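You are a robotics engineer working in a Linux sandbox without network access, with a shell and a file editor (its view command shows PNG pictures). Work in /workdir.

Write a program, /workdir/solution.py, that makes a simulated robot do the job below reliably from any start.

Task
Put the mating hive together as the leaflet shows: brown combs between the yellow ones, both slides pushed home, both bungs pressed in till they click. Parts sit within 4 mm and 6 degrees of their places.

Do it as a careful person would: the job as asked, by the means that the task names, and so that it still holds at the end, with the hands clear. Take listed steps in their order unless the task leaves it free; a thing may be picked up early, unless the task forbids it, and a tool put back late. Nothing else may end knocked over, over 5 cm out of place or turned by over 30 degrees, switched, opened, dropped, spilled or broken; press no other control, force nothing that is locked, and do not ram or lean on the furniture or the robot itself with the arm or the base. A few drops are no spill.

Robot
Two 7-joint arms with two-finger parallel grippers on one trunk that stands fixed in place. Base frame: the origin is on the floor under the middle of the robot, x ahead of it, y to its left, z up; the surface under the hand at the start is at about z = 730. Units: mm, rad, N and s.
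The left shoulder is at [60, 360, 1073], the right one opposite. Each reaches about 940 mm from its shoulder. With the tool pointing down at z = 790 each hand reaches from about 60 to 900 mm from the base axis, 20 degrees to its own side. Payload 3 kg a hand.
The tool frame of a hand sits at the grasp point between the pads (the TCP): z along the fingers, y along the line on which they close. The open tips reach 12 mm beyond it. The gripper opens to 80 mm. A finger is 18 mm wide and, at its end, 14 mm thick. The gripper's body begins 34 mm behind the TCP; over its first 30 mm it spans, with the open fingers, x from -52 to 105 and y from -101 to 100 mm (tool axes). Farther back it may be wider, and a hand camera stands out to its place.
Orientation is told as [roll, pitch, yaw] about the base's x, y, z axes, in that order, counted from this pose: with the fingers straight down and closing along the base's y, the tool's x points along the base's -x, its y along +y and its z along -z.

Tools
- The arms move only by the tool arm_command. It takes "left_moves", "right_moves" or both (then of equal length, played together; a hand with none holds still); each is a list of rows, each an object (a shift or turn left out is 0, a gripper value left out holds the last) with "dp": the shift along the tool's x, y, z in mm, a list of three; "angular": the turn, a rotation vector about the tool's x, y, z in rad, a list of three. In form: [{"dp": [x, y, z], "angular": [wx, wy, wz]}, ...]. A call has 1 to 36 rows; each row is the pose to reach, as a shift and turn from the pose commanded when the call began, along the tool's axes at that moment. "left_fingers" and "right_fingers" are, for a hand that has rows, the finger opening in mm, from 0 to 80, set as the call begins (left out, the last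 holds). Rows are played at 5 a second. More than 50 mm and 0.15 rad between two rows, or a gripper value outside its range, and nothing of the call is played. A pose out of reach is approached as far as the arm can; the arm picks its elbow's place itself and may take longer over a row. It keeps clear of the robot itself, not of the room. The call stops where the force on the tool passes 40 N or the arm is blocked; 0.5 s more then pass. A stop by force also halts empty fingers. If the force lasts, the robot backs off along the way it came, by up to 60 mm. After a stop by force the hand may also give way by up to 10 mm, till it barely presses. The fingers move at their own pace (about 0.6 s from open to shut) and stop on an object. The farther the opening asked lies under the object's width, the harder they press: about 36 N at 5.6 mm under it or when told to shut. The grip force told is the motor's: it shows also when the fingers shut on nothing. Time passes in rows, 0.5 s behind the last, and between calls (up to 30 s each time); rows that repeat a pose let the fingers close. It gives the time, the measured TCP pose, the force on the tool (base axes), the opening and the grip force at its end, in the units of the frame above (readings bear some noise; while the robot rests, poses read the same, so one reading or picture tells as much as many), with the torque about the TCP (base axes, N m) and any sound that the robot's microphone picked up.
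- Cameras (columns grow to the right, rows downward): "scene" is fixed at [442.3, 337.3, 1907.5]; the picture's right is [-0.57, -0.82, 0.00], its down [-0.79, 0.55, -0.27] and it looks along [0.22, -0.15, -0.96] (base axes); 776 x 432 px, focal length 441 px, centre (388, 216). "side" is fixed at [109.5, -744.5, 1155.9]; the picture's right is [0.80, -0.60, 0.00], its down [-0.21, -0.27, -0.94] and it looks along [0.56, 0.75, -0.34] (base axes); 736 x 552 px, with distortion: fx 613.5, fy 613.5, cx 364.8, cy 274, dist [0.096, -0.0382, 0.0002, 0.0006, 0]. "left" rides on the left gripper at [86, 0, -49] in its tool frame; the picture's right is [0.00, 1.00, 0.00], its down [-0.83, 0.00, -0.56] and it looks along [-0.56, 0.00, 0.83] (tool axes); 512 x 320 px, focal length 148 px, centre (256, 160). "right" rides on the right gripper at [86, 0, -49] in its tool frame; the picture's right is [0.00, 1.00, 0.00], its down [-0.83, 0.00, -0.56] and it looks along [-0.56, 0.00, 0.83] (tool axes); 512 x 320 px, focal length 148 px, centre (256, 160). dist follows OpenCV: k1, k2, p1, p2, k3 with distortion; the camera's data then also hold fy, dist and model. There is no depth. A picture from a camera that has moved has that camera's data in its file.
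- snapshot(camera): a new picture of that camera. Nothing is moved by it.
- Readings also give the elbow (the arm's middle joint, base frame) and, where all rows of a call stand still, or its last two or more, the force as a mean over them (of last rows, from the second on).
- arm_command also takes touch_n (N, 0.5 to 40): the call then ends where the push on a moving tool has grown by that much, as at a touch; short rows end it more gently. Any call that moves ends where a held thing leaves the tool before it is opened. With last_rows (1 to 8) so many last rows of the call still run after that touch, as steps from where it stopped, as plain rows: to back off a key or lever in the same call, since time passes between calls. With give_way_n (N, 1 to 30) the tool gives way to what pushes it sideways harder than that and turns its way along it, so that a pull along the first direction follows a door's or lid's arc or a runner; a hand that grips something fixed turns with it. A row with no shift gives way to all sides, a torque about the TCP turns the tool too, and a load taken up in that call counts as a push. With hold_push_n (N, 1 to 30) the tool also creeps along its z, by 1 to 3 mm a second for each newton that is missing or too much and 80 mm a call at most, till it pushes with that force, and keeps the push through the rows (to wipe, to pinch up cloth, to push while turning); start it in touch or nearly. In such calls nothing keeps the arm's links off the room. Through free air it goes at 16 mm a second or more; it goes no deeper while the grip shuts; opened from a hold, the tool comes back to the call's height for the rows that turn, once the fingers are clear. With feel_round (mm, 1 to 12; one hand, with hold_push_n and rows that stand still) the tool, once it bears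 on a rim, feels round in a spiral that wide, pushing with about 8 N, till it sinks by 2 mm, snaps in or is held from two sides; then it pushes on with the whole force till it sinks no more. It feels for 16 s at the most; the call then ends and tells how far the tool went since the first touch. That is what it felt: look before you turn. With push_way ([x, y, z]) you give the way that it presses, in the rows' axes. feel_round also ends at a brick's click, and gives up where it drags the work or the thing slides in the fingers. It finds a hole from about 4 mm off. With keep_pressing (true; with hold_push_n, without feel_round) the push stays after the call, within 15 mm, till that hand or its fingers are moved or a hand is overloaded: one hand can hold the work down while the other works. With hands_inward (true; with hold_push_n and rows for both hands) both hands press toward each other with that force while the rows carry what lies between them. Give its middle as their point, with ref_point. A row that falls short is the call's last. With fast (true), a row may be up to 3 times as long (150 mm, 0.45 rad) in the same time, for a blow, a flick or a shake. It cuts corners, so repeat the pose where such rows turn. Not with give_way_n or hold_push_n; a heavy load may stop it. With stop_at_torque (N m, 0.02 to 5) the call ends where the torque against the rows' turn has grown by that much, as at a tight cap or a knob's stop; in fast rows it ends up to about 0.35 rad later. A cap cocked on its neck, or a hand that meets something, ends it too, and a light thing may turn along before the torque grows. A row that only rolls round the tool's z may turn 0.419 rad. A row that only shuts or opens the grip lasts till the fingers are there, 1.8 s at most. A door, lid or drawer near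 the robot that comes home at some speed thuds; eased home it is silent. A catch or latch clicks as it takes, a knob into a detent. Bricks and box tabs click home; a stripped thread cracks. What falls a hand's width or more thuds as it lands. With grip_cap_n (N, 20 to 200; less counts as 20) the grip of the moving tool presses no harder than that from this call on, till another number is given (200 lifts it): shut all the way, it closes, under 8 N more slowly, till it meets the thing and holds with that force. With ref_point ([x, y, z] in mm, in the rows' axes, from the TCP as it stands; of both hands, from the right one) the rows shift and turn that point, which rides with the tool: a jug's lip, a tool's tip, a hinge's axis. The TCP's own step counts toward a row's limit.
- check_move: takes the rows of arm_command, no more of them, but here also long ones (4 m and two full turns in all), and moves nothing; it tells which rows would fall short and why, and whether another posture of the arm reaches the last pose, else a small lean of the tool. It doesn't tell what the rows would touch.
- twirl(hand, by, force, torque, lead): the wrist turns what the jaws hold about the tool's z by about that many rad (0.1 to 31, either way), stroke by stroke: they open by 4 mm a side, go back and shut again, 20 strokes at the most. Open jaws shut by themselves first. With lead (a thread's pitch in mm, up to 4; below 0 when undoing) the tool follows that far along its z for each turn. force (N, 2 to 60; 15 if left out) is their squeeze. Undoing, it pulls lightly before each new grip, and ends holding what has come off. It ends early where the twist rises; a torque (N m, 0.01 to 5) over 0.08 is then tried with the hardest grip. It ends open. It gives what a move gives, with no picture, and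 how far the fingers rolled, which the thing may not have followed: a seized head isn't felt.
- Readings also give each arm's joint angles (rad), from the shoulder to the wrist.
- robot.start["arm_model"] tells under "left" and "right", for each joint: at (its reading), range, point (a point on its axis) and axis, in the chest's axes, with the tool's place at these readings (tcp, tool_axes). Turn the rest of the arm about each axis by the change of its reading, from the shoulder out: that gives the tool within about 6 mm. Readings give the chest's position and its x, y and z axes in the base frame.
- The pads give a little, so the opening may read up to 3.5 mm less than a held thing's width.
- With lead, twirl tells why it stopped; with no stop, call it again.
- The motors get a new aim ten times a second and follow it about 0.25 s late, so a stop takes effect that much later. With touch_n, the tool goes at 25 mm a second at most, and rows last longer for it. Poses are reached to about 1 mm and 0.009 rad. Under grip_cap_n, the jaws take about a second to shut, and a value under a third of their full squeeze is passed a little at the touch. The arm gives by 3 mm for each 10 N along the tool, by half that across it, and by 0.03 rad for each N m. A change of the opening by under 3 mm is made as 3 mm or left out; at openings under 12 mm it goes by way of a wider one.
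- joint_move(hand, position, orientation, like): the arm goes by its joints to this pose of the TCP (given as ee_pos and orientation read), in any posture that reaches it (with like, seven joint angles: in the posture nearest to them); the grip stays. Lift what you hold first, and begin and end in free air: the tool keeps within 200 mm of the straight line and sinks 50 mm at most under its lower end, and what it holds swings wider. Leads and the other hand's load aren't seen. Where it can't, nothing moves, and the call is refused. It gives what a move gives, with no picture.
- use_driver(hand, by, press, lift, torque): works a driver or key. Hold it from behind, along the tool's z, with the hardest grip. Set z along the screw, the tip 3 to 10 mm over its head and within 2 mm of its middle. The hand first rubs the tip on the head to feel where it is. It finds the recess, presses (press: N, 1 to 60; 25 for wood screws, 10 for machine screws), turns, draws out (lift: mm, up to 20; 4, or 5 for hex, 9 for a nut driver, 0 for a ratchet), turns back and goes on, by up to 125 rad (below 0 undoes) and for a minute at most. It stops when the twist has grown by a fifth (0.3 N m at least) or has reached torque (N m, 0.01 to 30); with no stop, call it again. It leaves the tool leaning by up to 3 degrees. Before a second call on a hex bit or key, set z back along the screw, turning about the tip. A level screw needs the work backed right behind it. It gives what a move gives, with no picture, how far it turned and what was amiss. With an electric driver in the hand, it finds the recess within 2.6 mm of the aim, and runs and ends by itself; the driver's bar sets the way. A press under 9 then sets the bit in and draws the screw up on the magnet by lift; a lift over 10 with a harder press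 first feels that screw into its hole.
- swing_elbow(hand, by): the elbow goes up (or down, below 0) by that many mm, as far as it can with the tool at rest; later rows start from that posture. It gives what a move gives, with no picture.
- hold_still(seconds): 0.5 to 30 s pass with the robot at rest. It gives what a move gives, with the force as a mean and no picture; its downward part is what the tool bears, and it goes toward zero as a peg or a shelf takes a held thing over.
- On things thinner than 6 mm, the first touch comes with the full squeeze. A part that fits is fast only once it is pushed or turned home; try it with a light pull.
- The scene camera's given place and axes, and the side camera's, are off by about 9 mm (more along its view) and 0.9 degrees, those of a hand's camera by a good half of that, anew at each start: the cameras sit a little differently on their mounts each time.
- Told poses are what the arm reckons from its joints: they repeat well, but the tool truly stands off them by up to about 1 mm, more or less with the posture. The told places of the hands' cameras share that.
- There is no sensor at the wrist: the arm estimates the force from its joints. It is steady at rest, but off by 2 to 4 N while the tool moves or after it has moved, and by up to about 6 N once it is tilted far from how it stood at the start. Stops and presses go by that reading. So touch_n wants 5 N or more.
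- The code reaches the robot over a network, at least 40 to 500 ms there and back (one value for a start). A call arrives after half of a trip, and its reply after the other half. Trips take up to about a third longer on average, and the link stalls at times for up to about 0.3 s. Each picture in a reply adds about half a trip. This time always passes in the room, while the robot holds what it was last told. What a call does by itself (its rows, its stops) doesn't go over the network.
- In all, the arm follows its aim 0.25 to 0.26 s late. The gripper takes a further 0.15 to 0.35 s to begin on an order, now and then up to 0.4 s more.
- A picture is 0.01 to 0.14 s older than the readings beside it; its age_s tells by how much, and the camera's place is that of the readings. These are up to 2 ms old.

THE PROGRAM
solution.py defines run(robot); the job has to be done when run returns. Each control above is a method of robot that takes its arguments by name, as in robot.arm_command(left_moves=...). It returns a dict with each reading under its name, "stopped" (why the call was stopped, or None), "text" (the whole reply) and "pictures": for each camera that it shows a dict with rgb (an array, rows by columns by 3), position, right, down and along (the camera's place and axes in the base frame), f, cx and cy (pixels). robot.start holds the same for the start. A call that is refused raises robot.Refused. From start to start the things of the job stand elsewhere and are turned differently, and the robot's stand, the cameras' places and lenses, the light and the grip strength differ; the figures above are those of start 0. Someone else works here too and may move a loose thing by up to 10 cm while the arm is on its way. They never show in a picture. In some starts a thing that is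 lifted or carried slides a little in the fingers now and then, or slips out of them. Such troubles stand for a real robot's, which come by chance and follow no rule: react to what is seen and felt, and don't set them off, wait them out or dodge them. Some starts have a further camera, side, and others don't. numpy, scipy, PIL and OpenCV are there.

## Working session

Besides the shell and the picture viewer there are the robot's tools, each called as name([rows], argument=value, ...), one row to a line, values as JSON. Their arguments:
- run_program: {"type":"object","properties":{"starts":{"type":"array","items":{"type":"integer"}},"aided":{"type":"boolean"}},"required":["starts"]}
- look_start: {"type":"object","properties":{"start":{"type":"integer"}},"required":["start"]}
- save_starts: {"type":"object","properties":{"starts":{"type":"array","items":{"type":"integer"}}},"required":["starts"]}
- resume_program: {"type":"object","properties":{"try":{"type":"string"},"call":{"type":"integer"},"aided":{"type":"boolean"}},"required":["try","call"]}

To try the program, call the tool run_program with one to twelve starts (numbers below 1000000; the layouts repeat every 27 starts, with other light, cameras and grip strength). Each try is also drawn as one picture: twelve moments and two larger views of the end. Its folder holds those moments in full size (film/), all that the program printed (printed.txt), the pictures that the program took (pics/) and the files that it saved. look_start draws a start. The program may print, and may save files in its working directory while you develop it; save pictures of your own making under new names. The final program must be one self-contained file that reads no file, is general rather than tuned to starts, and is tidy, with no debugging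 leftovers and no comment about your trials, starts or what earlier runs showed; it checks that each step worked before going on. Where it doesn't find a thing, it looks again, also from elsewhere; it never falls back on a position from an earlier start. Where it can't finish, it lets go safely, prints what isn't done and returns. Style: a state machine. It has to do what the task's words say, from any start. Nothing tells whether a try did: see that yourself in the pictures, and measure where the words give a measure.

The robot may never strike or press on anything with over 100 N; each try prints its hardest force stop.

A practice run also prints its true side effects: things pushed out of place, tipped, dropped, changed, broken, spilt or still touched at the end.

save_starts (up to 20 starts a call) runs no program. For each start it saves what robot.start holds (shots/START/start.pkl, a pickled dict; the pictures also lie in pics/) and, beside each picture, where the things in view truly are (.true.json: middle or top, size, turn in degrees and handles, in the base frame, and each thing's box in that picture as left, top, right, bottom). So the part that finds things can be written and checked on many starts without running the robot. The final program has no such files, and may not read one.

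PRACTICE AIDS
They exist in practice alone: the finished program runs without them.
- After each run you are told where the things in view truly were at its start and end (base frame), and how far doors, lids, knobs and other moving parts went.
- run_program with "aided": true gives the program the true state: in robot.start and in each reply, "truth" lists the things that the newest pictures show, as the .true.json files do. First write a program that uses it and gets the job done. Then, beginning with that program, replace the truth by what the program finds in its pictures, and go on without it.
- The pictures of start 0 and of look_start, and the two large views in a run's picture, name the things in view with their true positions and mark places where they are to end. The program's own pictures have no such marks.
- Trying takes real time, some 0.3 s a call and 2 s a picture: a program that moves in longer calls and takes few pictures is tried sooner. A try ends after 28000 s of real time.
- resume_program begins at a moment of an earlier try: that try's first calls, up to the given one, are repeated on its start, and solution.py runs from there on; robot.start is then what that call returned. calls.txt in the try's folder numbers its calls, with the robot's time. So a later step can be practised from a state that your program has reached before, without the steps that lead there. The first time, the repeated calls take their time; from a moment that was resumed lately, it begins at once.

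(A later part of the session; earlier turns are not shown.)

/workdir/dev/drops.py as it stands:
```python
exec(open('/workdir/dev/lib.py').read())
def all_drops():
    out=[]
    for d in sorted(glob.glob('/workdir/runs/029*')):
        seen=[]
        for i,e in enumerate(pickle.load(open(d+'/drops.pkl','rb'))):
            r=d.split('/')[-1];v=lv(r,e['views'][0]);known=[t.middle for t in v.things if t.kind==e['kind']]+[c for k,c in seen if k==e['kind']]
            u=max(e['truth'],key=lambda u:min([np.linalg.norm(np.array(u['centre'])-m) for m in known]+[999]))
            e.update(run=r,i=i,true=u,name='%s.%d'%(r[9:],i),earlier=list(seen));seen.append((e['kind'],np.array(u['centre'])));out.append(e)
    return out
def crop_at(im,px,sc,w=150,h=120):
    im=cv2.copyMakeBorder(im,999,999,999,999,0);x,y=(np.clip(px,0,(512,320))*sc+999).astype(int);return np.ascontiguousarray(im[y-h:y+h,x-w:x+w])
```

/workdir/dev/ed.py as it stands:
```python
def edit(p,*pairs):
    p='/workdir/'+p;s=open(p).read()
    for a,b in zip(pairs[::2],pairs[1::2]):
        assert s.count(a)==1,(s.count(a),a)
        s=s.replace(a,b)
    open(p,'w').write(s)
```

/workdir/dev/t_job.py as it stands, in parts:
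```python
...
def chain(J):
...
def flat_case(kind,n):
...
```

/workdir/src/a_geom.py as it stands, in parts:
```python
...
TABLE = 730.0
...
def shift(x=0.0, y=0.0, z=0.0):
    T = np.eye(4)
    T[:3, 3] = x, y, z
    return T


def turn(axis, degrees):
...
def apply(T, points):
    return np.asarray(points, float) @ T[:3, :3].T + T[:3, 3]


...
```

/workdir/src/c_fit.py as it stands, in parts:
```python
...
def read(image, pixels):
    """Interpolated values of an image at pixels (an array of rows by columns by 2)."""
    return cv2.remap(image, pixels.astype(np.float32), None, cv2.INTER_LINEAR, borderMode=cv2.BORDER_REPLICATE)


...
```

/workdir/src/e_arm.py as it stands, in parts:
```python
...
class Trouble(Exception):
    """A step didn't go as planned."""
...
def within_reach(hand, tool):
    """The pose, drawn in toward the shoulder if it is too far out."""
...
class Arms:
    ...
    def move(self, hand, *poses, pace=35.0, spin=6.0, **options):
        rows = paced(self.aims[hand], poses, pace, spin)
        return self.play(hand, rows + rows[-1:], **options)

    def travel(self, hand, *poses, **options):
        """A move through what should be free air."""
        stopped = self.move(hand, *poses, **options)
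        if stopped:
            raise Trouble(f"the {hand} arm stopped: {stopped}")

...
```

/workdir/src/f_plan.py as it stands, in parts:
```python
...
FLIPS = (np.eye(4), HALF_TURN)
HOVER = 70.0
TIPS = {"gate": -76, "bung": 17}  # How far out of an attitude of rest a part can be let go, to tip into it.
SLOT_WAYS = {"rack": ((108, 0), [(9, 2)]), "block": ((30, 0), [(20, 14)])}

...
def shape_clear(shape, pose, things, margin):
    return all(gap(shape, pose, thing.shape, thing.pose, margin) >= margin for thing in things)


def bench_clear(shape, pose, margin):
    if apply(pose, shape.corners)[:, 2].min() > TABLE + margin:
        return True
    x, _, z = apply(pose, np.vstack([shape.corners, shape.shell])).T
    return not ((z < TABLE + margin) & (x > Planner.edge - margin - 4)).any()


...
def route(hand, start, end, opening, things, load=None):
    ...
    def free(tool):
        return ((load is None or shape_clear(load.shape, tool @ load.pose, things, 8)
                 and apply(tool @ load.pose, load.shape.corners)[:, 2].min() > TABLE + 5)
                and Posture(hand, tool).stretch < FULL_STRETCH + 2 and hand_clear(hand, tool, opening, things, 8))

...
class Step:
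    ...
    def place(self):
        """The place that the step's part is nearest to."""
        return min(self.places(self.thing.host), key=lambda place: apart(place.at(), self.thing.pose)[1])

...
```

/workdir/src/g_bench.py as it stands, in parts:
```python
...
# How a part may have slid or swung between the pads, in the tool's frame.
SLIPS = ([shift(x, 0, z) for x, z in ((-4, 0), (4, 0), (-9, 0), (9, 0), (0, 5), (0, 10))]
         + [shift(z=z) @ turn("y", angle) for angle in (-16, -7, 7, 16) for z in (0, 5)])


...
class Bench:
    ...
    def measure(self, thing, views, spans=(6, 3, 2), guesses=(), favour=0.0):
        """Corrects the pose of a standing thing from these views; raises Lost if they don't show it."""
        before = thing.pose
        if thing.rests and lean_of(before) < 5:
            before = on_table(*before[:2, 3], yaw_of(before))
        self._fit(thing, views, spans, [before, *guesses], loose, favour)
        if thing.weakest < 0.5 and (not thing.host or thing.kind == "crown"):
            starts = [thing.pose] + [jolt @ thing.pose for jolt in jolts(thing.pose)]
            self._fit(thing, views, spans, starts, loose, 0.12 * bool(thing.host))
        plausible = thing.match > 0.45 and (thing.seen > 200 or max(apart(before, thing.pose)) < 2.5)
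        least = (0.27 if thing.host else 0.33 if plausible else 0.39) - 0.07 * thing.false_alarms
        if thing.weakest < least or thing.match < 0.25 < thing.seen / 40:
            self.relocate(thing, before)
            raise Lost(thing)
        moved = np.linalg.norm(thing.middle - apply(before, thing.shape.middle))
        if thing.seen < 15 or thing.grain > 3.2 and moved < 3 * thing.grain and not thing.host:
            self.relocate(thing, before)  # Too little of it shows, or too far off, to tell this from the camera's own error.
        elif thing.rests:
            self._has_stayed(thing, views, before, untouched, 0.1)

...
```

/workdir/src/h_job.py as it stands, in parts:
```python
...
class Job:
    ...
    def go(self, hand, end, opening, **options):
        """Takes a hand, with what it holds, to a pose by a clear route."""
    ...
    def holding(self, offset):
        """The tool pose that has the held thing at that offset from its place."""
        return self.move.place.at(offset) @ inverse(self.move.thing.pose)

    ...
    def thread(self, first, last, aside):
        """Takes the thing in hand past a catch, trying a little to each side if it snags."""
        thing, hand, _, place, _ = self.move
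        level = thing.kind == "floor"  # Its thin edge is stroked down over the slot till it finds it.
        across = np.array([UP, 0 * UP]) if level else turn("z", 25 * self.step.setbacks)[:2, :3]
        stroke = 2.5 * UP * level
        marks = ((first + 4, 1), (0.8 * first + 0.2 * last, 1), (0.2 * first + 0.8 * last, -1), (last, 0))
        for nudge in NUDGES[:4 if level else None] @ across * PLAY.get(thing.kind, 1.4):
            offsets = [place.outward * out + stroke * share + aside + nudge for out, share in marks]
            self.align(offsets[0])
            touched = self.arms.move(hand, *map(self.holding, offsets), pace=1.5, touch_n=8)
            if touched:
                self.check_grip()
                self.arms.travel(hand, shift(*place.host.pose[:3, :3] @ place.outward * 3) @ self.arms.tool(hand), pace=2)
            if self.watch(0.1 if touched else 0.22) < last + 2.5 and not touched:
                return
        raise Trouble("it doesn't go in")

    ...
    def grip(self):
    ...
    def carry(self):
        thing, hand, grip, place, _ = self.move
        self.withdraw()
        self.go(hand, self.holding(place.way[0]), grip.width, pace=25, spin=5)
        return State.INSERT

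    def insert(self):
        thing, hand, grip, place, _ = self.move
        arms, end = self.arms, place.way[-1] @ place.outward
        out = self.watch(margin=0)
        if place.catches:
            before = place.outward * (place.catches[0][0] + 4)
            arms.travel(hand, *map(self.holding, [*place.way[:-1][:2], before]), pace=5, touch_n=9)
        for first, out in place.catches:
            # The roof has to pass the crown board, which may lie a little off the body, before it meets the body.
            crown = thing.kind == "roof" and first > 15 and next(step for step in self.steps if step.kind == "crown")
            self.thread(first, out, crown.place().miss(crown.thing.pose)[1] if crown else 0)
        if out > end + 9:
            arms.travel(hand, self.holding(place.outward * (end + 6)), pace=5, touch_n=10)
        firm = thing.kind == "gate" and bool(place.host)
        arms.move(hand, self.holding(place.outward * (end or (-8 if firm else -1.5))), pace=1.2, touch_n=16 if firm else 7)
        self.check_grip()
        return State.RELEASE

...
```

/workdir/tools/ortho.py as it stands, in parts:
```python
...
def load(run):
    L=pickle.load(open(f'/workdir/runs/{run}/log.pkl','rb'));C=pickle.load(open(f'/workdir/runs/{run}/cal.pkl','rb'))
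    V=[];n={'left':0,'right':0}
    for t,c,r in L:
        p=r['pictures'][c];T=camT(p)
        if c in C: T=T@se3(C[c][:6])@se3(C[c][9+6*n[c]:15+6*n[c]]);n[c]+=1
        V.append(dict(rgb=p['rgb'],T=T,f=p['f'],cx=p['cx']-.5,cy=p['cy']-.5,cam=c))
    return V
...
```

```bash
cd /workdir && cat > /tmp/e.py <<'E'
exec(open('dev/ed.py').read())
edit('src/g_bench.py',
'''SLIPS = ([shift(x, 0, z) for x, z in ((-4, 0), (4, 0), (-9, 0), (9, 0), (0, 5), (0, 10))]
         + [shift(z=z) @ turn("y", angle) for angle in (-16, -7, 7, 16) for z in (0, 5)])
''','''SLIPS = [shift(x, 0, z) @ turn("y", angle) for x in range(-10, 11, 5) for z in range(-2, 17, 6) for angle in range(-16, 17, 8)]
''',
'''        if thing.seen < 15 or thing.grain > 3.2 and moved < 3 * thing.grain and not thing.host:
''','''        far_off = thing.grain > 3.2 and not thing.host
        if thing.seen < 15 or far_off and moved < 3 * thing.grain:
''',
'''before, untouched, 0.1)''','''before, untouched, 0.22 if far_off else 0.1)''')
edit('src/f_plan.py',
'''        return ((load is None or shape_clear(load.shape, tool @ load.pose, things, 8)
                 and apply(tool @ load.pose, load.shape.corners)[:, 2].min() > TABLE + 5)
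''','''        sagged = load and shift(z=-SAG) @ tool @ load.pose
        return ((load is None or shape_clear(load.shape, sagged, things, 8) and bench_clear(load.shape, sagged, 5))
''',
'''HOVER = 70.0
''','''HOVER = 70.0
SAG = 8.0  # Room under a carried thing for it to slide into.
''')
edit('src/h_job.py',
'''        self.go(hand, self.holding(place.way[0]), grip.width, pace=25, spin=5)
''','''        self.go(hand, within_reach(hand, shift(z=SAG) @ self.holding(place.way[0])), grip.width, pace=25, spin=5)
''',
'''        if out > end + 9:
            arms.travel(hand, self.holding(place.outward * (end + 6)), pace=5, touch_n=10)
        firm = thing.kind == "gate" and bool(place.host)
        arms.move(hand, self.holding(place.outward * (end or (-8 if firm else -1.5))), pace=1.2, touch_n=16 if firm else 7)
''','''        early = out > end + 9 and arms.move(hand, self.holding(place.outward * (end + 6)), pace=5, touch_n=10)
        if early and place.host:
            raise Trouble("it stops short of its place")
        firm = thing.kind == "gate" and bool(place.host)
        if not early:
            arms.move(hand, self.holding(place.outward * (end or (-8 if firm else -1.5))), pace=1.2, touch_n=16 if firm else 7)
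''',
'''< last + 2.5 and not touched:''','''< last + (5 if level else 2.5) and not touched:''')
E
python /tmp/e.py; grep -n "SAG" src/*.py | cut -c1-80; cat dev/t_job.py; dev/tj grid "range(12)" 500 | cut -c1-200
```

```text
src/f_plan.py:31:SAG = 8.0  # Room under a carried thing for it to slide into.
src/f_plan.py:537:        sagged = load and shift(z=-SAG) @ tool @ load.pose
src/h_job.py:316:        self.go(hand, within_reach(hand, shift(z=SAG) @ self.ho
# offline chains through Job.plan.  python dev/t_job.py PART MODE ARG
import sys;_a=sys.argv[:]
exec(open('/workdir/dev/drops.py').read())
import re
np.set_printoptions(precision=0,suppress=True,linewidth=200)
def chain(J):
    out=[];st=J.step
    for _ in range(12):
        try: state=J.plan()
        except Trouble: return out+['NONE']
        m=J.move;t=m.thing
        if isinstance(m,Pull): out.append('pull%s(%d,%d)'%(m.hand[0],*m.way[:2]));t.pose=laid_flat(t,towed(t,m.point,m.way)[-1]);t.rests=True
        elif m.track: out.append('B(%d,%d,%d)'%(*m.place.pose[:2,3],yaw_of(m.place.pose)));J.bench.relocate(t,m.place.pose)
        elif m.place.host and m.place.host.kind==st.host: return out+['DONE']
        else:
            out.append('%s%s%s l%.0f'%(t.kind[:2],m.hand[0].upper(),'c%d'%m.grip.cant if m.grip.cant else '',lean_of(m.place.at())));t.pose=m.place.at() if m.place.host else m.place.settled;t.host=m.place.host;t.rests=not t.host
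    return out+['LOOP']
NAMES={'grid':'queen grid','feeder':'feeder','comb':'brown comb 1','gate':'entrance slide','foundation':'yellow frame by the grid','bung':'bung 1'}
def before(r,kind):
    c=[int(x) for x in re.findall(r'APPROACH \[%s\] #(\d+)'%NAMES[kind],open(rundir(r)+'/log.txt').read())]
    ns=sorted(int(f.split('/')[-1][:-4]) for f in glob.glob(rundir(r)+'/state/*.pkl'));return job_at(r,max(n for n in ns if n<=c[-1]))
def flat_case(kind,n):
    runs=[d.split('/')[-1] for d in sorted(glob.glob('/workdir/runs/037*'))];rg=np.random.default_rng(n);r=runs[n%len(runs)]
    J=before(r,kind);things=J.bench.things;t=[u for u in things if u.kind==kind and not (u.host and u.host.kind=='body')][0];home=t.middle;t.host=None;t.rests=True;body=J.bench.all('body')[0]
    while True:
        p=home+(body.middle-home)*rg.uniform(0,.7)+rg.normal(size=3)*70+(25,0,0)
        t.pose=on_table(p[0],p[1],rg.uniform(0,360))@resting(kind,turn('y',rg.choice([90,-90])))
        if p[0]>550 and shape_clear(t.shape,t.pose,without(things,t),1) and (abs(apply(inverse(body.pose),t.middle)[:2])>(136,69)).any():break
    for u in J.bench.all(kind):
        if u is not t and u.host and u.host.kind=='rack': J.bench.things.remove(u)
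    return J,t,r
if __name__=='__main__':
    part=int(_a[1])
    if _a[2]=='states':
        for r,n in eval(_a[3])[part::2]:
            t0=time.time();c=chain(job_at(r,n));print(r,n,'%.0fs'%(time.time()-t0),' | '.join(c),flush=True)
    else:
        for n in eval(_a[3])[part::2]:
            J,t,r=flat_case(_a[2],n);m=t.middle;t0=time.time();c=chain(J);print(n,r[9:],t.kind,m[:2],'%.0fs'%(time.time()-t0),' | '.join(c),flush=True)
0 120 grid [895. -94.] 81s NONE
2 122 grid [896. -34.] 299s B(700,130,-110) | NONE
4 124 grid [891. -20.] 68s B(700,0,-110) | NONE
```

```bash
cd /workdir && cat dev/slips.py; for r in 024 025 026 027 028 030 032 033 037 043; do python dev/slips.py $r; done 2>&1 | cut -c1-200
```

```text
import glob,re,sys,numpy as np
n=0
for d in sorted(glob.glob('/workdir/runs/%s*/log.txt'%(sys.argv[1] if len(sys.argv)>1 else ''))):
    L=open(d).read().splitlines();pick=None;c=0;out=[]
    for i,l in enumerate(L):
        if l.startswith('CARRY'):
            c+=1;name=l.split('[')[1].split(']')[0];t0=int(re.search(r' (\d+)s',l)[1])
            m=[re.search(r'\[([-\d.]+), ([-\d.]+), ([-\d.]+)\] F',x) for x in L[max(i-3,0):i]];m=[x for x in m if x]
            pick=np.array([float(x) for x in m[-1].groups()]) if m else None
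        if 'held thing left' in l and l.startswith('     #'):
            m=re.search(r'#(\d+) (\d+)s \w (\d+)r.*?\[([-\d.]+), ([-\d.]+), ([-\d.]+)\] F.*row (\d+)',l)
            if m and pick is not None:
                p=np.array([float(x) for x in m.groups()[3:6]]);out.append('%s #%s +%ds row %s/%s up %.0f side %.0f'%(name,m[1],int(m[2])-t0,m[7],m[3],p[2]-pick[2],np.hypot(*(p-pick)[:2])))
    if c>5 or out: print(d.split('/')[-2],c,out)
024_start0 7 []
024_start13 6 []
024_start6 7 []
024_start9 7 []
025_start0 8 []
026_start1 2 ['entrance slide #79 +6s row 12/24 up 139 side 134']
026_start11 9 []
026_start12 14 []
026_start17 22 ['crown board #428 +4s row 8/26 up 145 side 39', 'bung 1 #468 +4s row 6/29 up 128 side 0']
026_start2 12 ['floor slide #63 +5s row 11/36 up 22 side 64', 'yellow frame by the grid #306 +5s row 6/36 up 128 side 1']
026_start3 13 []
027_start12 11 ['yellow frame by the entrance #330 +9s row 34/36 up 120 side 203']
027_start14 15 []
027_start5 14 []
028_start55 14 []
028_start56 14 []
028_start61 6 ['entrance slide #117 +6s row 13/25 up 138 side 152', 'feeder #221 +5s row 5/22 up 98 side 0']
028_start64 7 []
028_start65 20 []
028_start71 15 []
028_start72 15 ['bung 2 #386 +5s row 11/23 up 147 side 110']
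028_start75 21 ['entrance slide #117 +5s row 15/34 up 190 side 114']
030_start16 12 []
030_start19 13 []
030_start4 11 []
030_start8 16 ['brown comb 2 #310 +1s row 7/8 up 21 side 0', 'brown comb 3 #476 +2s row 6/8 up 17 side 0', 'bung 1 #925 +5s row 11/33 up 168 side 74']
032_start74 20 ['entrance slide #119 +7s row 21/31 up 149 side 154', 'feeder #236 +4s row 8/23 up 137 side 29', 'crown board #406 +4s row 5/24 up 104 side 1']
032_start76 15 []
032_start77 15 []
032_start78 13 ['yellow frame by the grid #250 +7s row 20/20 up 120 side 321', 'yellow frame by the entrance #299 +5s row 14/18 up 117 side 208']
032_start79 15 ['bung 2 #459 +5s row 10/24 up 146 side 90']
032_start80 13 []
032_start81 13 []
032_start83 18 ['feeder #191 +4s row 5/18 up 107 side 1', 'crown board #358 +4s row 4/27 up 85 side 1', 'bung 2 #437 +4s row 4/24 up 80 side 0']
032_start85 14 ['brown comb 1 #190 +2s row 8/8 up 22 side 0']
032_start87 14 []
032_start89 17 ['brown comb 3 #231 +3s row 8/8 up 22 side 0']
032_start91 14 []
033_start108 15 []
033_start109 14 ['bung 1 #327 +6s row 14/21 up 148 side 174']
033_start110 15 []
033_start112 12 []
033_start113 13 []
033_start114 13 []
033_start115 15 ['yellow frame by the grid #296 +2s row 6/8 up 20 side 1']
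033_start116 13 []
033_start117 13 []
033_start118 15 ['floor slide #61 +4s row 6/15 up 127 side 3']
033_start119 14 []
037_start120 16 []
037_start121 13 []
037_start122 16 ['yellow frame by the entrance #292 +4s row 6/18 up 118 side 3']
037_start123 14 []
037_start124 13 []
037_start125 15 []
037_start126 16 []
037_start127 16 ['feeder #126 +4s row 7/18 up 137 side 28', 'brown comb 1 #194 +2s row 7/8 up 21 side 1']
037_start128 14 []
037_start129 15 ['feeder #182 +4s row 5/24 up 109 side 0']
037_start138 14 []
037_start144 14 []
043_start191 24 []
043_start192 14 []
043_start196 13 []
043_start198 12 []
043_start202 13 []
043_start203 15 []
043_start206 17 ['brown comb 2 #242 +5s row 8/18 up 119 side 61']
043_start207 14 []
043_start210 15 []
043_start212 16 ['feeder #144 +5s row 7/19 up 136 side 12', 'bung 2 #361 +6s row 13/31 up 167 side 139']
043_start214 13 []
043_start215 15 ['crown board #334 +4s row 5/23 up 104 side 0']
```

```bash
cd /workdir && ./mk2 "dict(calls=1400, sb=12, clock=3200)" && export OMP_NUM_THREADS=1 && cat > /tmp/bg.sh <<'E'
cd /workdir; export OMP_NUM_THREADS=1 OPENBLAS_NUM_THREADS=1
cat > /tmp/prof.py <<'P'
import sys;sys.argv=['x','0','x','[]']
exec(open('/workdir/dev/t_job.py').read())
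import cProfile,pstats
J,t,r=flat_case('grid',1);print(r,t.middle,flush=True)
pr=cProfile.Profile();pr.enable();c=chain(J);pr.disable();print(c)
pstats.Stats(pr).sort_stats('cumtime').print_stats(45)
P
nice timeout 1500 python /tmp/prof.py > /tmp/prof.out 2>&1
nice timeout 900 python dev/t_job.py 0 feeder "[0,0,1,1,2,2,3,3,4,4,5,5,6,6,7,7,8,8,9,9]" > /tmp/feeder.out 2>&1
E
setsid nohup bash /tmp/bg.sh > /dev/null 2>&1 &
```

```text
(no output)
```

run_program(starts=[198,216,217,220,221,222,224,226,227,228,231,232], aided=true)

```text
start 198: the program ran to its end; ended at 896 s after 415 calls; force stops 0; side effects: none; picture: runs/044_start198/film.png
truly, at the start (base frame, mm): hive body middle [797.0, -114.0, 792.0], turned -91.0 degrees; floor slide middle [620.0, -109.0, 740.0], turned -87.0 degrees; entrance slide middle [643.0, -290.0, 772.0], turned -96.0 degrees; queen grid middle [637.0, -354.0, 788.0], turned -96.0 degrees; syrup feeder middle [597.0, -441.0, 779.0], turned -104.0 degrees; foundation frame middle [631.0, 213.0, 794.0], turned -79.0 degrees; comb frame middle [608.0, 331.0, 794.0], turned -79.0 degrees; comb frame middle [624.0, 252.0, 794.0], turned -79.0 degrees; comb frame middle [639.0, 174.0, 794.0], turned -79.0 degrees; foundation frame middle [616.0, 291.0, 794.0], turned -79.0 degrees; crown board middle [800.0, 263.0, 743.0], turned -89.0 degrees; hive roof middle [905.0, -436.0, 775.0], turned -90.0 degrees; cork bung middle [599.0, -559.0, 741.0], turned -66.0 degrees; cork bung middle [758.0, -546.0, 741.0], turned -24.0 degrees; slotted block middle [640.0, -327.0, 743.0], turned -96.0 degrees; frame rack middle [624.0, 252.0, 783.0], turned -79.0 degrees
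truly, at the end (base frame, mm): hive body middle [730.0, -51.0, 792.0], turned -90.0 degrees; floor slide middle [709.0, -70.0, 748.0], turned -90.0 degrees; entrance slide middle [730.0, 82.0, 785.0], turned -90.0 degrees; queen grid middle [730.0, -130.0, 800.0], turned -90.0 degrees; syrup feeder middle [730.0, -166.0, 797.0], turned -90.0 degrees; foundation frame middle [731.0, -106.0, 805.0], turned -90.0 degrees; comb frame middle [731.0, -1.0, 805.0], turned -90.0 degrees; comb frame middle [731.0, -36.0, 805.0], turned -90.0 degrees; comb frame middle [731.0, -71.0, 805.0], turned -90.0 degrees; foundation frame middle [729.0, 35.0, 805.0], turned -90.0 degrees; crown board middle [730.0, -71.0, 868.0], turned -90.0 degrees; hive roof middle [731.0, -70.0, 886.0], turned -90.0 degrees; cork bung middle [730.0, -151.0, 866.0], turned 5.0 degrees; frame rack middle [624.0, 252.0, 783.0], turned -79.0 degrees; slotted block middle [640.0, -327.0, 743.0], turned -96.0 degrees

start 216: the program ran to its end; ended at 792 s after 403 calls; force stops 0; side effects: none; picture: runs/044_start216/film.png
truly, at the start (base frame, mm): hive body middle [847.0, 42.0, 792.0], turned -81.0 degrees; floor slide middle [630.0, 35.0, 740.0], turned -88.0 degrees; entrance slide middle [623.0, -138.0, 772.0], turned -76.0 degrees; queen grid middle [639.0, -200.0, 788.0], turned -76.0 degrees; syrup feeder middle [630.0, -287.0, 779.0], turned -91.0 degrees; foundation frame middle [607.0, 262.0, 794.0], turned -87.0 degrees; comb frame middle [601.0, 382.0, 794.0], turned -87.0 degrees; comb frame middle [605.0, 302.0, 794.0], turned -87.0 degrees; comb frame middle [609.0, 222.0, 794.0], turned -87.0 degrees; foundation frame middle [603.0, 342.0, 794.0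], turned -87.0 degrees; crown board middle [795.0, 406.0, 743.0], turned -99.0 degrees; hive roof middle [893.0, -335.0, 775.0], turned -13.0 degrees; cork bung middle [594.0, -383.0, 741.0], turned -19.0 degrees; cork bung middle [652.0, -360.0, 741.0], turned -16.0 degrees; slotted block middle [632.0, -174.0, 743.0], turned -76.0 degrees; frame rack middle [605.0, 302.0, 783.0], turned -87.0 degrees
truly, at the end (base frame, mm): hive body middle [758.0, 25.0, 792.0], turned -80.0 degrees; floor slide middle [740.0, 3.0, 748.0], turned -80.0 degrees; entrance slide middle [735.0, 155.0, 785.0], turned -80.0 degrees; queen grid middle [771.0, -53.0, 800.0], turned -80.0 degrees; syrup feeder middle [778.0, -89.0, 797.0], turned -79.0 degrees; foundation frame middle [767.0, -30.0, 805.0], turned -80.0 degrees; comb frame middle [761.0, 5.0, 805.0], turned 100.0 degrees; comb frame middle [749.0, 74.0, 805.0], turned -80.0 degrees; comb frame middle [756.0, 40.0, 805.0], turned -80.0 degrees; foundation frame middle [742.0, 109.0, 805.0], turned -80.0 degrees; crown board middle [761.0, 6.0, 868.0], turned -80.0 degrees; hive roof middle [761.0, 8.0, 886.0], turned 100.0 degrees; cork bung middle [775.0, -73.0, 866.0], turned -39.0 degrees; frame rack middle [605.0, 303.0, 783.0], turned -87.0 degrees; slotted block middle [633.0, -175.0, 743.0], turned -76.0 degrees

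start 217: the program ran to its end; ended at 899 s after 484 calls; force stops 1, the hardest at 42 N; side effects: none; picture: runs/044_start217/film.png
truly, at the start (base frame, mm): hive body middle [897.0, -13.0, 792.0], turned -164.0 degrees; floor slide middle [629.0, 70.0, 740.0], turned -86.0 degrees; entrance slide middle [624.0, -95.0, 772.0], turned -79.0 degrees; queen grid middle [636.0, -158.0, 788.0], turned -79.0 degrees; syrup feeder middle [651.0, -257.0, 779.0], turned -102.0 degrees; foundation frame middle [616.0, 279.0, 794.0], turned -108.0 degrees; comb frame middle [653.0, 393.0, 794.0], turned -108.0 degrees; comb frame middle [629.0, 317.0, 794.0], turned -108.0 degrees; comb frame middle [604.0, 241.0, 794.0], turned -108.0 degrees; foundation frame middle [641.0, 355.0, 794.0], turned -108.0 degrees; crown board middle [835.0, 433.0, 743.0], turned -92.0 degrees; hive roof middle [840.0, -311.0, 775.0], turned 102.0 degrees; cork bung middle [608.0, -336.0, 741.0], turned -30.0 degrees; cork bung middle [677.0, -400.0, 741.0], turned -118.0 degrees; frame rack middle [629.0, 317.0, 783.0], turned -108.0 degrees; slotted block middle [631.0, -132.0, 743.0], turned -79.0 degrees
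truly, at the end (base frame, mm): hive body middle [768.0, 33.0, 792.0], turned -80.0 degrees; floor slide middle [748.0, 11.0, 748.0], turned -80.0 degrees; entrance slide middle [746.0, 164.0, 785.0], turned -80.0 degrees; queen grid middle [781.0, -43.0, 800.0], turned -80.0 degrees; syrup feeder middle [787.0, -81.0, 797.0], turned -80.0 degrees; foundation frame middle [778.0, -21.0, 805.0], turned 100.0 degrees; comb frame middle [758.0, 82.0, 805.0], turned -80.0 degrees; comb frame middle [772.0, 13.0, 805.0], turned 100.0 degrees; comb frame middle [764.0, 48.0, 805.0], turned -80.0 degrees; foundation frame middle [753.0, 117.0, 805.0], turned -81.0 degrees; crown board middle [771.0, 16.0, 868.0], turned -81.0 degrees; hive roof middle [770.0, 16.0, 886.0], turned 100.0 degrees; cork bung middle [758.0, 95.0, 866.0], turned -83.0 degrees; cork bung middle [784.0, -63.0, 866.0], turned -77.0 degrees; frame rack middle [629.0, 317.0, 783.0], turned -108.0 degrees; slotted block middle [632.0, -135.0, 743.0], turned -79.0 degrees

start 220: the program ran to its end; ended at 712 s after 397 calls; force stops 0; side effects: none; picture: runs/044_start220/film.png
truly, at the start (base frame, mm): hive body middle [828.0, 88.0, 792.0], turned -98.0 degrees; floor slide middle [634.0, 66.0, 740.0], turned -87.0 degrees; entrance slide middle [631.0, -127.0, 772.0], turned -98.0 degrees; queen grid middle [622.0, -190.0, 788.0], turned -98.0 degrees; syrup feeder middle [671.0, -263.0, 779.0], turned -83.0 degrees; foundation frame middle [646.0, 346.0, 794.0], turned -92.0 degrees; comb frame middle [649.0, 466.0, 794.0], turned -92.0 degrees; comb frame middle [647.0, 386.0, 794.0], turned -92.0 degrees; comb frame middle [645.0, 306.0, 794.0], turned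 -92.0 degrees; foundation frame middle [648.0, 426.0, 794.0], turned -92.0 degrees; crown board middle [840.0, 470.0, 743.0], turned -94.0 degrees; hive roof middle [852.0, -343.0, 775.0], turned -93.0 degrees; cork bung middle [574.0, -318.0, 741.0], turned 35.0 degrees; cork bung middle [682.0, -337.0, 741.0], turned -8.0 degrees; frame rack middle [647.0, 386.0, 783.0], turned -92.0 degrees; slotted block middle [626.0, -164.0, 743.0], turned -98.0 degrees
truly, at the end (base frame, mm): hive body middle [732.0, 45.0, 792.0], turned -95.0 degrees; floor slide middle [709.0, 28.0, 748.0], turned -95.0 degrees; entrance slide middle [745.0, 176.0, 785.0], turned -95.0 degrees; queen grid middle [726.0, -33.0, 800.0], turned -95.0 degrees; syrup feeder middle [723.0, -70.0, 797.0], turned -95.0 degrees; foundation frame middle [739.0, 129.0, 805.0], turned -95.0 degrees; comb frame middle [730.0, 25.0, 805.0], turned -95.0 degrees; comb frame middle [736.0, 95.0, 805.0], turned -95.0 degrees; comb frame middle [733.0, 60.0, 805.0], turned -95.0 degrees; foundation frame middle [727.0, -10.0, 805.0], turned -95.0 degrees; crown board middle [732.0, 26.0, 868.0], turned -95.0 degrees; hive roof middle [731.0, 26.0, 886.0], turned -95.0 degrees; cork bung middle [725.0, -54.0, 867.0], turned 60.0 degrees; frame rack middle [647.0, 386.0, 783.0], turned -92.0 degrees; slotted block middle [626.0, -163.0, 743.0], turned -97.0 degrees

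start 221: the program ran to its end; ended at 822 s after 422 calls; force stops 1, the hardest at 40 N; side effects: none; picture: runs/044_start221/film.png
truly, at the start (base frame, mm): hive body middle [924.0, -158.0, 792.0], turned 26.0 degrees; floor slide middle [637.0, -101.0, 740.0], turned -81.0 degrees; entrance slide middle [619.0, -269.0, 772.0], turned -105.0 degrees; queen grid middle [603.0, -331.0, 788.0], turned -105.0 degrees; syrup feeder middle [644.0, -429.0, 779.0], turned -88.0 degrees; foundation frame middle [627.0, 134.0, 794.0], turned -95.0 degrees; comb frame middle [636.0, 253.0, 794.0], turned -95.0 degrees; comb frame middle [630.0, 174.0, 794.0], turned -95.0 degrees; comb frame middle [624.0, 94.0, 794.0], turned -95.0 degrees; foundation frame middle [633.0, 213.0, 794.0], turned -95.0 degrees; crown board middle [799.0, 248.0, 743.0], turned -92.0 degrees; hive roof middle [865.0, -484.0, 775.0], turned -69.0 degrees; cork bung middle [593.0, -545.0, 741.0], turned -61.0 degrees; cork bung middle [667.0, -539.0, 741.0], turned 155.0 degrees; slotted block middle [609.0, -306.0, 743.0], turned -105.0 degrees
truly, at the end (base frame, mm): hive body middle [752.0, -76.0, 792.0], turned -100.0 degrees; floor slide middle [728.0, -89.0, 748.0], turned -100.0 degrees; entrance slide middle [776.0, 55.0, 785.0], turned -100.0 degrees; queen grid middle [739.0, -152.0, 800.0], turned -100.0 degrees; syrup feeder middle [733.0, -190.0, 797.0], turned -100.0 degrees; foundation frame middle [744.0, -129.0, 805.0], turned -100.0 degrees; comb frame middle [754.0, -61.0, 805.0], turned -100.0 degrees; comb frame middle [762.0, -26.0, 805.0], turned -100.0 degrees; comb frame middle [750.0, -96.0, 805.0], turned -100.0 degrees; foundation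 frame middle [768.0, 8.0, 805.0], turned -100.0 degrees; crown board middle [750.0, -93.0, 868.0], turned -100.0 degrees; hive roof middle [748.0, -95.0, 886.0], turned -100.0 degrees; cork bung middle [736.0, -172.0, 866.0], turned -11.0 degrees; cork bung middle [763.0, -14.0, 866.0], turned -154.0 degrees; slotted block middle [609.0, -307.0, 743.0], turned -104.0 degrees; frame rack middle [630.0, 173.0, 783.0], turned -94.0 degrees

start 222: the program ran to its end; ended at 794 s after 421 calls; force stops 0; side effects: none; picture: runs/044_start222/film.png
truly, at the start (base frame, mm): hive body middle [823.0, 14.0, 792.0], turned -95.0 degrees; floor slide middle [639.0, 45.0, 740.0], turned -86.0 degrees; entrance slide middle [620.0, -163.0, 772.0], turned -73.0 degrees; queen grid middle [639.0, -224.0, 788.0], turned -73.0 degrees; syrup feeder middle [646.0, -310.0, 779.0], turned -81.0 degrees; foundation frame middle [610.0, 287.0, 794.0], turned -84.0 degrees; comb frame middle [598.0, 406.0, 794.0], turned -84.0 degrees; comb frame middle [606.0, 327.0, 794.0], turned -84.0 degrees; comb frame middle [614.0, 247.0, 794.0], turned -84.0 degrees; foundation frame middle [602.0, 366.0, 794.0], turned -84.0 degrees; crown board middle [788.0, 348.0, 743.0], turned -91.0 degrees; hive roof middle [863.0, -359.0, 775.0], turned -113.0 degrees; cork bung middle [658.0, -485.0, 741.0], turned -32.0 degrees; cork bung middle [582.0, -381.0, 741.0], turned 66.0 degrees; frame rack middle [606.0, 327.0, 783.0], turned -84.0 degrees; slotted block middle [631.0, -199.0, 743.0], turned -73.0 degrees
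truly, at the end (base frame, mm): hive body middle [744.0, 28.0, 792.0], turned -100.0 degrees; floor slide middle [720.0, 14.0, 748.0], turned -100.0 degrees; entrance slide middle [768.0, 158.0, 785.0], turned -100.0 degrees; queen grid middle [731.0, -49.0, 800.0], turned -100.0 degrees; syrup feeder middle [724.0, -85.0, 797.0], turned -100.0 degrees; foundation frame middle [760.0, 112.0, 805.0], turned -100.0 degrees; comb frame middle [740.0, 8.0, 805.0], turned -100.0 degrees; comb frame middle [752.0, 78.0, 805.0], turned -100.0 degrees; comb frame middle [748.0, 43.0, 805.0], turned -100.0 degrees; foundation frame middle [735.0, -26.0, 805.0], turned -101.0 degrees; crown board middle [741.0, 11.0, 868.0], turned -100.0 degrees; hive roof middle [740.0, 11.0, 886.0], turned -100.0 degrees; cork bung middle [727.0, -68.0, 866.0], turned 86.0 degrees; frame rack middle [606.0, 327.0, 783.0], turned -84.0 degrees; slotted block middle [631.0, -199.0, 743.0], turned -72.0 degrees

start 224: the program ran to its end; ended at 796 s after 449 calls; force stops 0; side effects: none; picture: runs/044_start224/film.png
truly, at the start (base frame, mm): hive body middle [847.0, -12.0, 792.0], turned -98.0 degrees; floor slide middle [623.0, -95.0, 740.0], turned -88.0 degrees; entrance slide middle [650.0, -249.0, 772.0], turned -92.0 degrees; queen grid middle [648.0, -313.0, 788.0], turned -92.0 degrees; syrup feeder middle [629.0, -399.0, 779.0], turned -91.0 degrees; foundation frame middle [609.0, 195.0, 794.0], turned -98.0 degrees; comb frame middle [626.0, 313.0, 794.0], turned -98.0 degrees; comb frame middle [614.0, 234.0, 794.0], turned -98.0 degrees; comb frame middle [603.0, 155.0, 794.0], turned -98.0 degrees; foundation frame middle [620.0, 274.0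, 794.0], turned -98.0 degrees; crown board middle [835.0, 414.0, 743.0], turned 64.0 degrees; hive roof middle [863.0, -381.0, 775.0], turned -75.0 degrees; cork bung middle [620.0, -491.0, 741.0], turned -14.0 degrees; cork bung middle [694.0, -504.0, 741.0], turned -11.0 degrees; frame rack middle [614.0, 234.0, 783.0], turned -98.0 degrees; slotted block middle [649.0, -286.0, 743.0], turned -92.0 degrees
truly, at the end (base frame, mm): hive body middle [741.0, -13.0, 792.0], turned -95.0 degrees; floor slide middle [718.0, -29.0, 748.0], turned -95.0 degrees; entrance slide middle [753.0, 119.0, 785.0], turned -95.0 degrees; queen grid middle [735.0, -92.0, 800.0], turned -95.0 degrees; syrup feeder middle [732.0, -127.0, 797.0], turned -96.0 degrees; foundation frame middle [736.0, -67.0, 805.0], turned -95.0 degrees; comb frame middle [741.0, -33.0, 805.0], turned 85.0 degrees; comb frame middle [742.0, 2.0, 805.0], turned -95.0 degrees; comb frame middle [747.0, 36.0, 805.0], turned -95.0 degrees; foundation frame middle [748.0, 72.0, 805.0], turned -95.0 degrees; crown board middle [740.0, -30.0, 868.0], turned 85.0 degrees; hive roof middle [740.0, -31.0, 886.0], turned -95.0 degrees; cork bung middle [732.0, -110.0, 866.0], turned 10.0 degrees; frame rack middle [614.0, 235.0, 783.0], turned -98.0 degrees; slotted block middle [649.0, -286.0, 743.0], turned -92.0 degrees

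start 226: the program ran to its end; ended at 918 s after 536 calls; force stops 0; side effects: none; picture: runs/044_start226/film.png
truly, at the start (base frame, mm): hive body middle [902.0, 12.0, 792.0], turned 168.0 degrees; floor slide middle [625.0, 98.0, 740.0], turned -85.0 degrees; entrance slide middle [637.0, -65.0, 772.0], turned -103.0 degrees; queen grid middle [623.0, -128.0, 788.0], turned -103.0 degrees; syrup feeder middle [580.0, -228.0, 779.0], turned -89.0 degrees; foundation frame middle [631.0, 314.0, 794.0], turned -94.0 degrees; comb frame middle [639.0, 434.0, 794.0], turned -94.0 degrees; comb frame middle [634.0, 354.0, 794.0], turned -94.0 degrees; comb frame middle [628.0, 275.0, 794.0], turned -94.0 degrees; foundation frame middle [636.0, 394.0, 794.0], turned -94.0 degrees; crown board middle [834.0, 383.0, 743.0], turned 92.0 degrees; hive roof middle [901.0, -316.0, 775.0], turned -24.0 degrees; cork bung middle [592.0, -314.0, 741.0], turned 9.0 degrees; cork bung middle [655.0, -310.0, 741.0], turned 36.0 degrees; slotted block middle [629.0, -102.0, 743.0], turned -103.0 degrees; frame rack middle [634.0, 354.0, 783.0], turned -94.0 degrees
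truly, at the end (base frame, mm): hive body middle [778.0, 16.0, 792.0], turned -85.0 degrees; floor slide middle [758.0, -3.0, 748.0], turned -85.0 degrees; entrance slide middle [767.0, 148.0, 785.0], turned -85.0 degrees; queen grid middle [786.0, -61.0, 800.0], turned -85.0 degrees; syrup feeder middle [790.0, -98.0, 797.0], turned -85.0 degrees; foundation frame middle [770.0, 101.0, 805.0], turned -85.0 degrees; comb frame middle [779.0, -3.0, 805.0], turned 95.0 degrees; comb frame middle [774.0, 66.0, 805.0], turned -85.0 degrees; comb frame middle [778.0, 31.0, 805.0], turned 95.0 degrees; foundation frame middle [784.0, -38.0, 805.0], turned 95.0 degrees; crown board middle [781.0, -1.0, 868.0], turned 95.0 degrees; hive roof middle [780.0, -1.0, 886.0], turned 95.0 degrees; frame rack middle [633.0, 351.0, 783.0], turned -94.0 degrees

start 227: the program ran to its end; ended at 1100 s after 553 calls; force stops 1, the hardest at 40 N; side effects: none; picture: runs/044_start227/film.png
truly, at the start (base frame, mm): hive body middle [849.0, 59.0, 792.0], turned -79.0 degrees; floor slide middle [649.0, 51.0, 740.0], turned -92.0 degrees; entrance slide middle [652.0, -80.0, 745.0], turned 88.0 degrees; queen grid middle [661.0, -215.0, 788.0], turned -91.0 degrees; syrup feeder middle [653.0, -299.0, 779.0], turned -82.0 degrees; foundation frame middle [612.0, 288.0, 794.0], turned -101.0 degrees; comb frame middle [634.0, 406.0, 794.0], turned -101.0 degrees; comb frame middle [619.0, 327.0, 794.0], turned -101.0 degrees; comb frame middle [605.0, 248.0, 794.0], turned -101.0 degrees; foundation frame middle [627.0, 366.0, 794.0], turned -101.0 degrees; crown board middle [815.0, 386.0, 743.0], turned -98.0 degrees; hive roof middle [930.0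, -300.0, 775.0], turned -169.0 degrees; cork bung middle [628.0, -428.0, 741.0], turned 15.0 degrees; cork bung middle [715.0, -369.0, 741.0], turned -21.0 degrees; slotted block middle [662.0, -188.0, 743.0], turned -91.0 degrees; frame rack middle [619.0, 327.0, 783.0], turned -101.0 degrees
truly, at the end (base frame, mm): hive body middle [731.0, 38.0, 792.0], turned -90.0 degrees; floor slide middle [709.0, 19.0, 748.0], turned -90.0 degrees; entrance slide middle [732.0, 171.0, 785.0], turned -90.0 degrees; queen grid middle [731.0, -40.0, 800.0], turned -90.0 degrees; syrup feeder middle [732.0, -77.0, 797.0], turned -89.0 degrees; foundation frame middle [730.0, -16.0, 805.0], turned -90.0 degrees; comb frame middle [730.0, 19.0, 805.0], turned -90.0 degrees; comb frame middle [731.0, 89.0, 805.0], turned -90.0 degrees; comb frame middle [605.0, 248.0, 794.0], turned -101.0 degrees; foundation frame middle [730.0, 123.0, 805.0], turned -90.0 degrees; crown board middle [731.0, 19.0, 868.0], turned -90.0 degrees; hive roof middle [732.0, 19.0, 886.0], turned -90.0 degrees; cork bung middle [731.0, -61.0, 866.0], turned 45.0 degrees; frame rack middle [619.0, 327.0, 783.0], turned -101.0 degrees; slotted block middle [662.0, -188.0, 743.0], turned -91.0 degrees

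start 228: the program ran to its end; ended at 951 s after 477 calls; force stops 2, the hardest at 40 N; side effects: none; picture: runs/044_start228/film.png
truly, at the start (base frame, mm): hive body middle [828.0, -85.0, 792.0], turned -93.0 degrees; floor slide middle [629.0, -34.0, 740.0], turned -78.0 degrees; entrance slide middle [680.0, -240.0, 735.0], turned 112.0 degrees; queen grid middle [636.0, -349.0, 788.0], turned -102.0 degrees; syrup feeder middle [583.0, -424.0, 779.0], turned -86.0 degrees; foundation frame middle [621.0, 216.0, 794.0], turned -93.0 degrees; comb frame middle [629.0, 335.0, 794.0], turned -93.0 degrees; comb frame middle [624.0, 255.0, 794.0], turned -93.0 degrees; comb frame middle [619.0, 176.0, 794.0], turned -93.0 degrees; foundation frame middle [626.0, 295.0, 794.0], turned -93.0 degrees; crown board middle [820.0, 255.0, 743.0], turned -84.0 degrees; hive roof middle [864.0, -445.0, 775.0], turned -70.0 degrees; cork bung middle [587.0, -500.0, 741.0], turned 10.0 degrees; cork bung middle [673.0, -496.0, 741.0], turned -39.0 degrees; frame rack middle [624.0, 255.0, 783.0], turned -93.0 degrees; slotted block middle [641.0, -323.0, 743.0], turned -102.0 degrees
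truly, at the end (base frame, mm): hive body middle [709.0, -34.0, 792.0], turned -85.0 degrees; floor slide middle [689.0, -54.0, 748.0], turned -85.0 degrees; entrance slide middle [698.0, 98.0, 785.0], turned -85.0 degrees; queen grid middle [717.0, -112.0, 800.0], turned -85.0 degrees; syrup feeder middle [721.0, -149.0, 797.0], turned -85.0 degrees; foundation frame middle [713.0, -89.0, 805.0], turned -85.0 degrees; comb frame middle [711.0, -54.0, 805.0], turned -85.0 degrees; comb frame middle [707.0, -19.0, 805.0], turned -85.0 degrees; comb frame middle [706.0, 16.0, 805.0], turned -85.0 degrees; foundation frame middle [702.0, 51.0, 805.0], turned -85.0 degrees; crown board middle [711.0, -53.0, 868.0], turned -85.0 degrees; hive roof middle [711.0, -51.0, 886.0], turned -85.0 degrees; cork bung middle [704.0, 27.0, 866.0], turned 46.0 degrees; cork bung middle [718.0, -132.0, 866.0], turned -3.0 degrees; frame rack middle [624.0, 255.0, 783.0], turned -93.0 degrees; slotted block middle [641.0, -321.0, 743.0], turned -102.0 degrees

start 231: the program ran to its end; ended at 728 s after 404 calls; force stops 0; side effects: none; picture: runs/044_start231/film.png
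truly, at the start (base frame, mm): hive body middle [809.0, -40.0, 792.0], turned -95.0 degrees; floor slide middle [626.0, -19.0, 740.0], turned -87.0 degrees; entrance slide middle [652.0, -211.0, 772.0], turned -120.0 degrees; queen grid middle [619.0, -266.0, 788.0], turned -120.0 degrees; syrup feeder middle [642.0, -533.0, 779.0], turned 90.0 degrees; foundation frame middle [651.0, 196.0, 794.0], turned -90.0 degrees; comb frame middle [652.0, 316.0, 794.0], turned -90.0 degrees; comb frame middle [652.0, 236.0, 794.0], turned -90.0 degrees; comb frame middle [651.0, 156.0, 794.0], turned -90.0 degrees; foundation frame middle [652.0, 276.0, 794.0], turned -90.0 degrees; crown board middle [815.0, 286.0, 743.0], turned -90.0 degrees; hive roof middle [843.0, -392.0, 775.0], turned -88.0 degrees; cork bung middle [553.0, -461.0, 741.0], turned 26.0 degrees; cork bung middle [620.0, -449.0, 741.0], turned -37.0 degrees; frame rack middle [652.0, 236.0, 783.0], turned -90.0 degrees; slotted block middle [633.0, -243.0, 743.0], turned -120.0 degrees
truly, at the end (base frame, mm): hive body middle [750.0, -45.0, 792.0], turned -85.0 degrees; floor slide middle [730.0, -66.0, 748.0], turned -85.0 degrees; entrance slide middle [739.0, 87.0, 785.0], turned -85.0 degrees; queen grid middle [757.0, -123.0, 800.0], turned -85.0 degrees; syrup feeder middle [759.0, -160.0, 797.0], turned 95.0 degrees; foundation frame middle [753.0, -99.0, 805.0], turned -85.0 degrees; comb frame middle [751.0, -64.0, 805.0], turned -85.0 degrees; comb frame middle [745.0, 5.0, 805.0], turned -85.0 degrees; comb frame middle [747.0, -29.0, 805.0], turned -85.0 degrees; foundation frame middle [741.0, 40.0, 805.0], turned -85.0 degrees; crown board middle [752.0, -63.0, 868.0], turned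 -85.0 degrees; hive roof middle [752.0, -65.0, 886.0], turned -85.0 degrees; cork bung middle [745.0, 17.0, 867.0], turned 1.0 degrees; cork bung middle [759.0, -143.0, 866.0], turned -3.0 degrees; frame rack middle [652.0, 236.0, 783.0], turned -90.0 degrees; slotted block middle [633.0, -243.0, 743.0], turned -120.0 degrees

start 232: the program ran to its end; ended at 826 s after 428 calls; force stops 1, the hardest at 40 N; side effects: none; picture: runs/044_start232/film.png
truly, at the start (base frame, mm): hive body middle [808.0, 29.0, 792.0], turned -89.0 degrees; floor slide middle [611.0, 1.0, 740.0], turned -92.0 degrees; entrance slide middle [661.0, -168.0, 772.0], turned -107.0 degrees; queen grid middle [642.0, -229.0, 788.0], turned -107.0 degrees; syrup feeder middle [587.0, -341.0, 779.0], turned -92.0 degrees; foundation frame middle [612.0, 228.0, 794.0], turned -90.0 degrees; comb frame middle [612.0, 348.0, 794.0], turned -90.0 degrees; comb frame middle [612.0, 268.0, 794.0], turned -90.0 degrees; comb frame middle [613.0, 188.0, 794.0], turned -90.0 degrees; foundation frame middle [612.0, 308.0, 794.0], turned -90.0 degrees; crown board middle [809.0, 401.0, 743.0], turned 101.0 degrees; hive roof middle [916.0, -346.0, 775.0], turned 130.0 degrees; cork bung middle [680.0, -320.0, 741.0], turned -20.0 degrees; cork bung middle [697.0, -401.0, 741.0], turned -124.0 degrees; frame rack middle [612.0, 268.0, 783.0], turned -90.0 degrees; slotted block middle [650.0, -204.0, 743.0], turned -107.0 degrees
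truly, at the end (base frame, mm): hive body middle [743.0, 17.0, 792.0], turned -95.0 degrees; floor slide middle [720.0, 1.0, 748.0], turned -95.0 degrees; entrance slide middle [754.0, 148.0, 785.0], turned -95.0 degrees; queen grid middle [736.0, -61.0, 800.0], turned -95.0 degrees; syrup feeder middle [733.0, -98.0, 797.0], turned -95.0 degrees; foundation frame middle [738.0, -39.0, 805.0], turned -95.0 degrees; comb frame middle [741.0, -4.0, 805.0], turned -95.0 degrees; comb frame middle [745.0, 31.0, 805.0], turned -95.0 degrees; comb frame middle [747.0, 66.0, 805.0], turned -95.0 degrees; foundation frame middle [749.0, 101.0, 805.0], turned -95.0 degrees; crown board middle [740.0, -1.0, 868.0], turned 85.0 degrees; hive roof middle [740.0, -2.0, 886.0], turned -95.0 degrees; cork bung middle [747.0, 79.0, 866.0], turned -58.0 degrees; cork bung middle [732.0, -80.0, 866.0], turned -99.0 degrees; frame rack middle [612.0, 268.0, 783.0], turned -90.0 degrees; slotted block middle [650.0, -203.0, 743.0], turned -107.0 degrees
```

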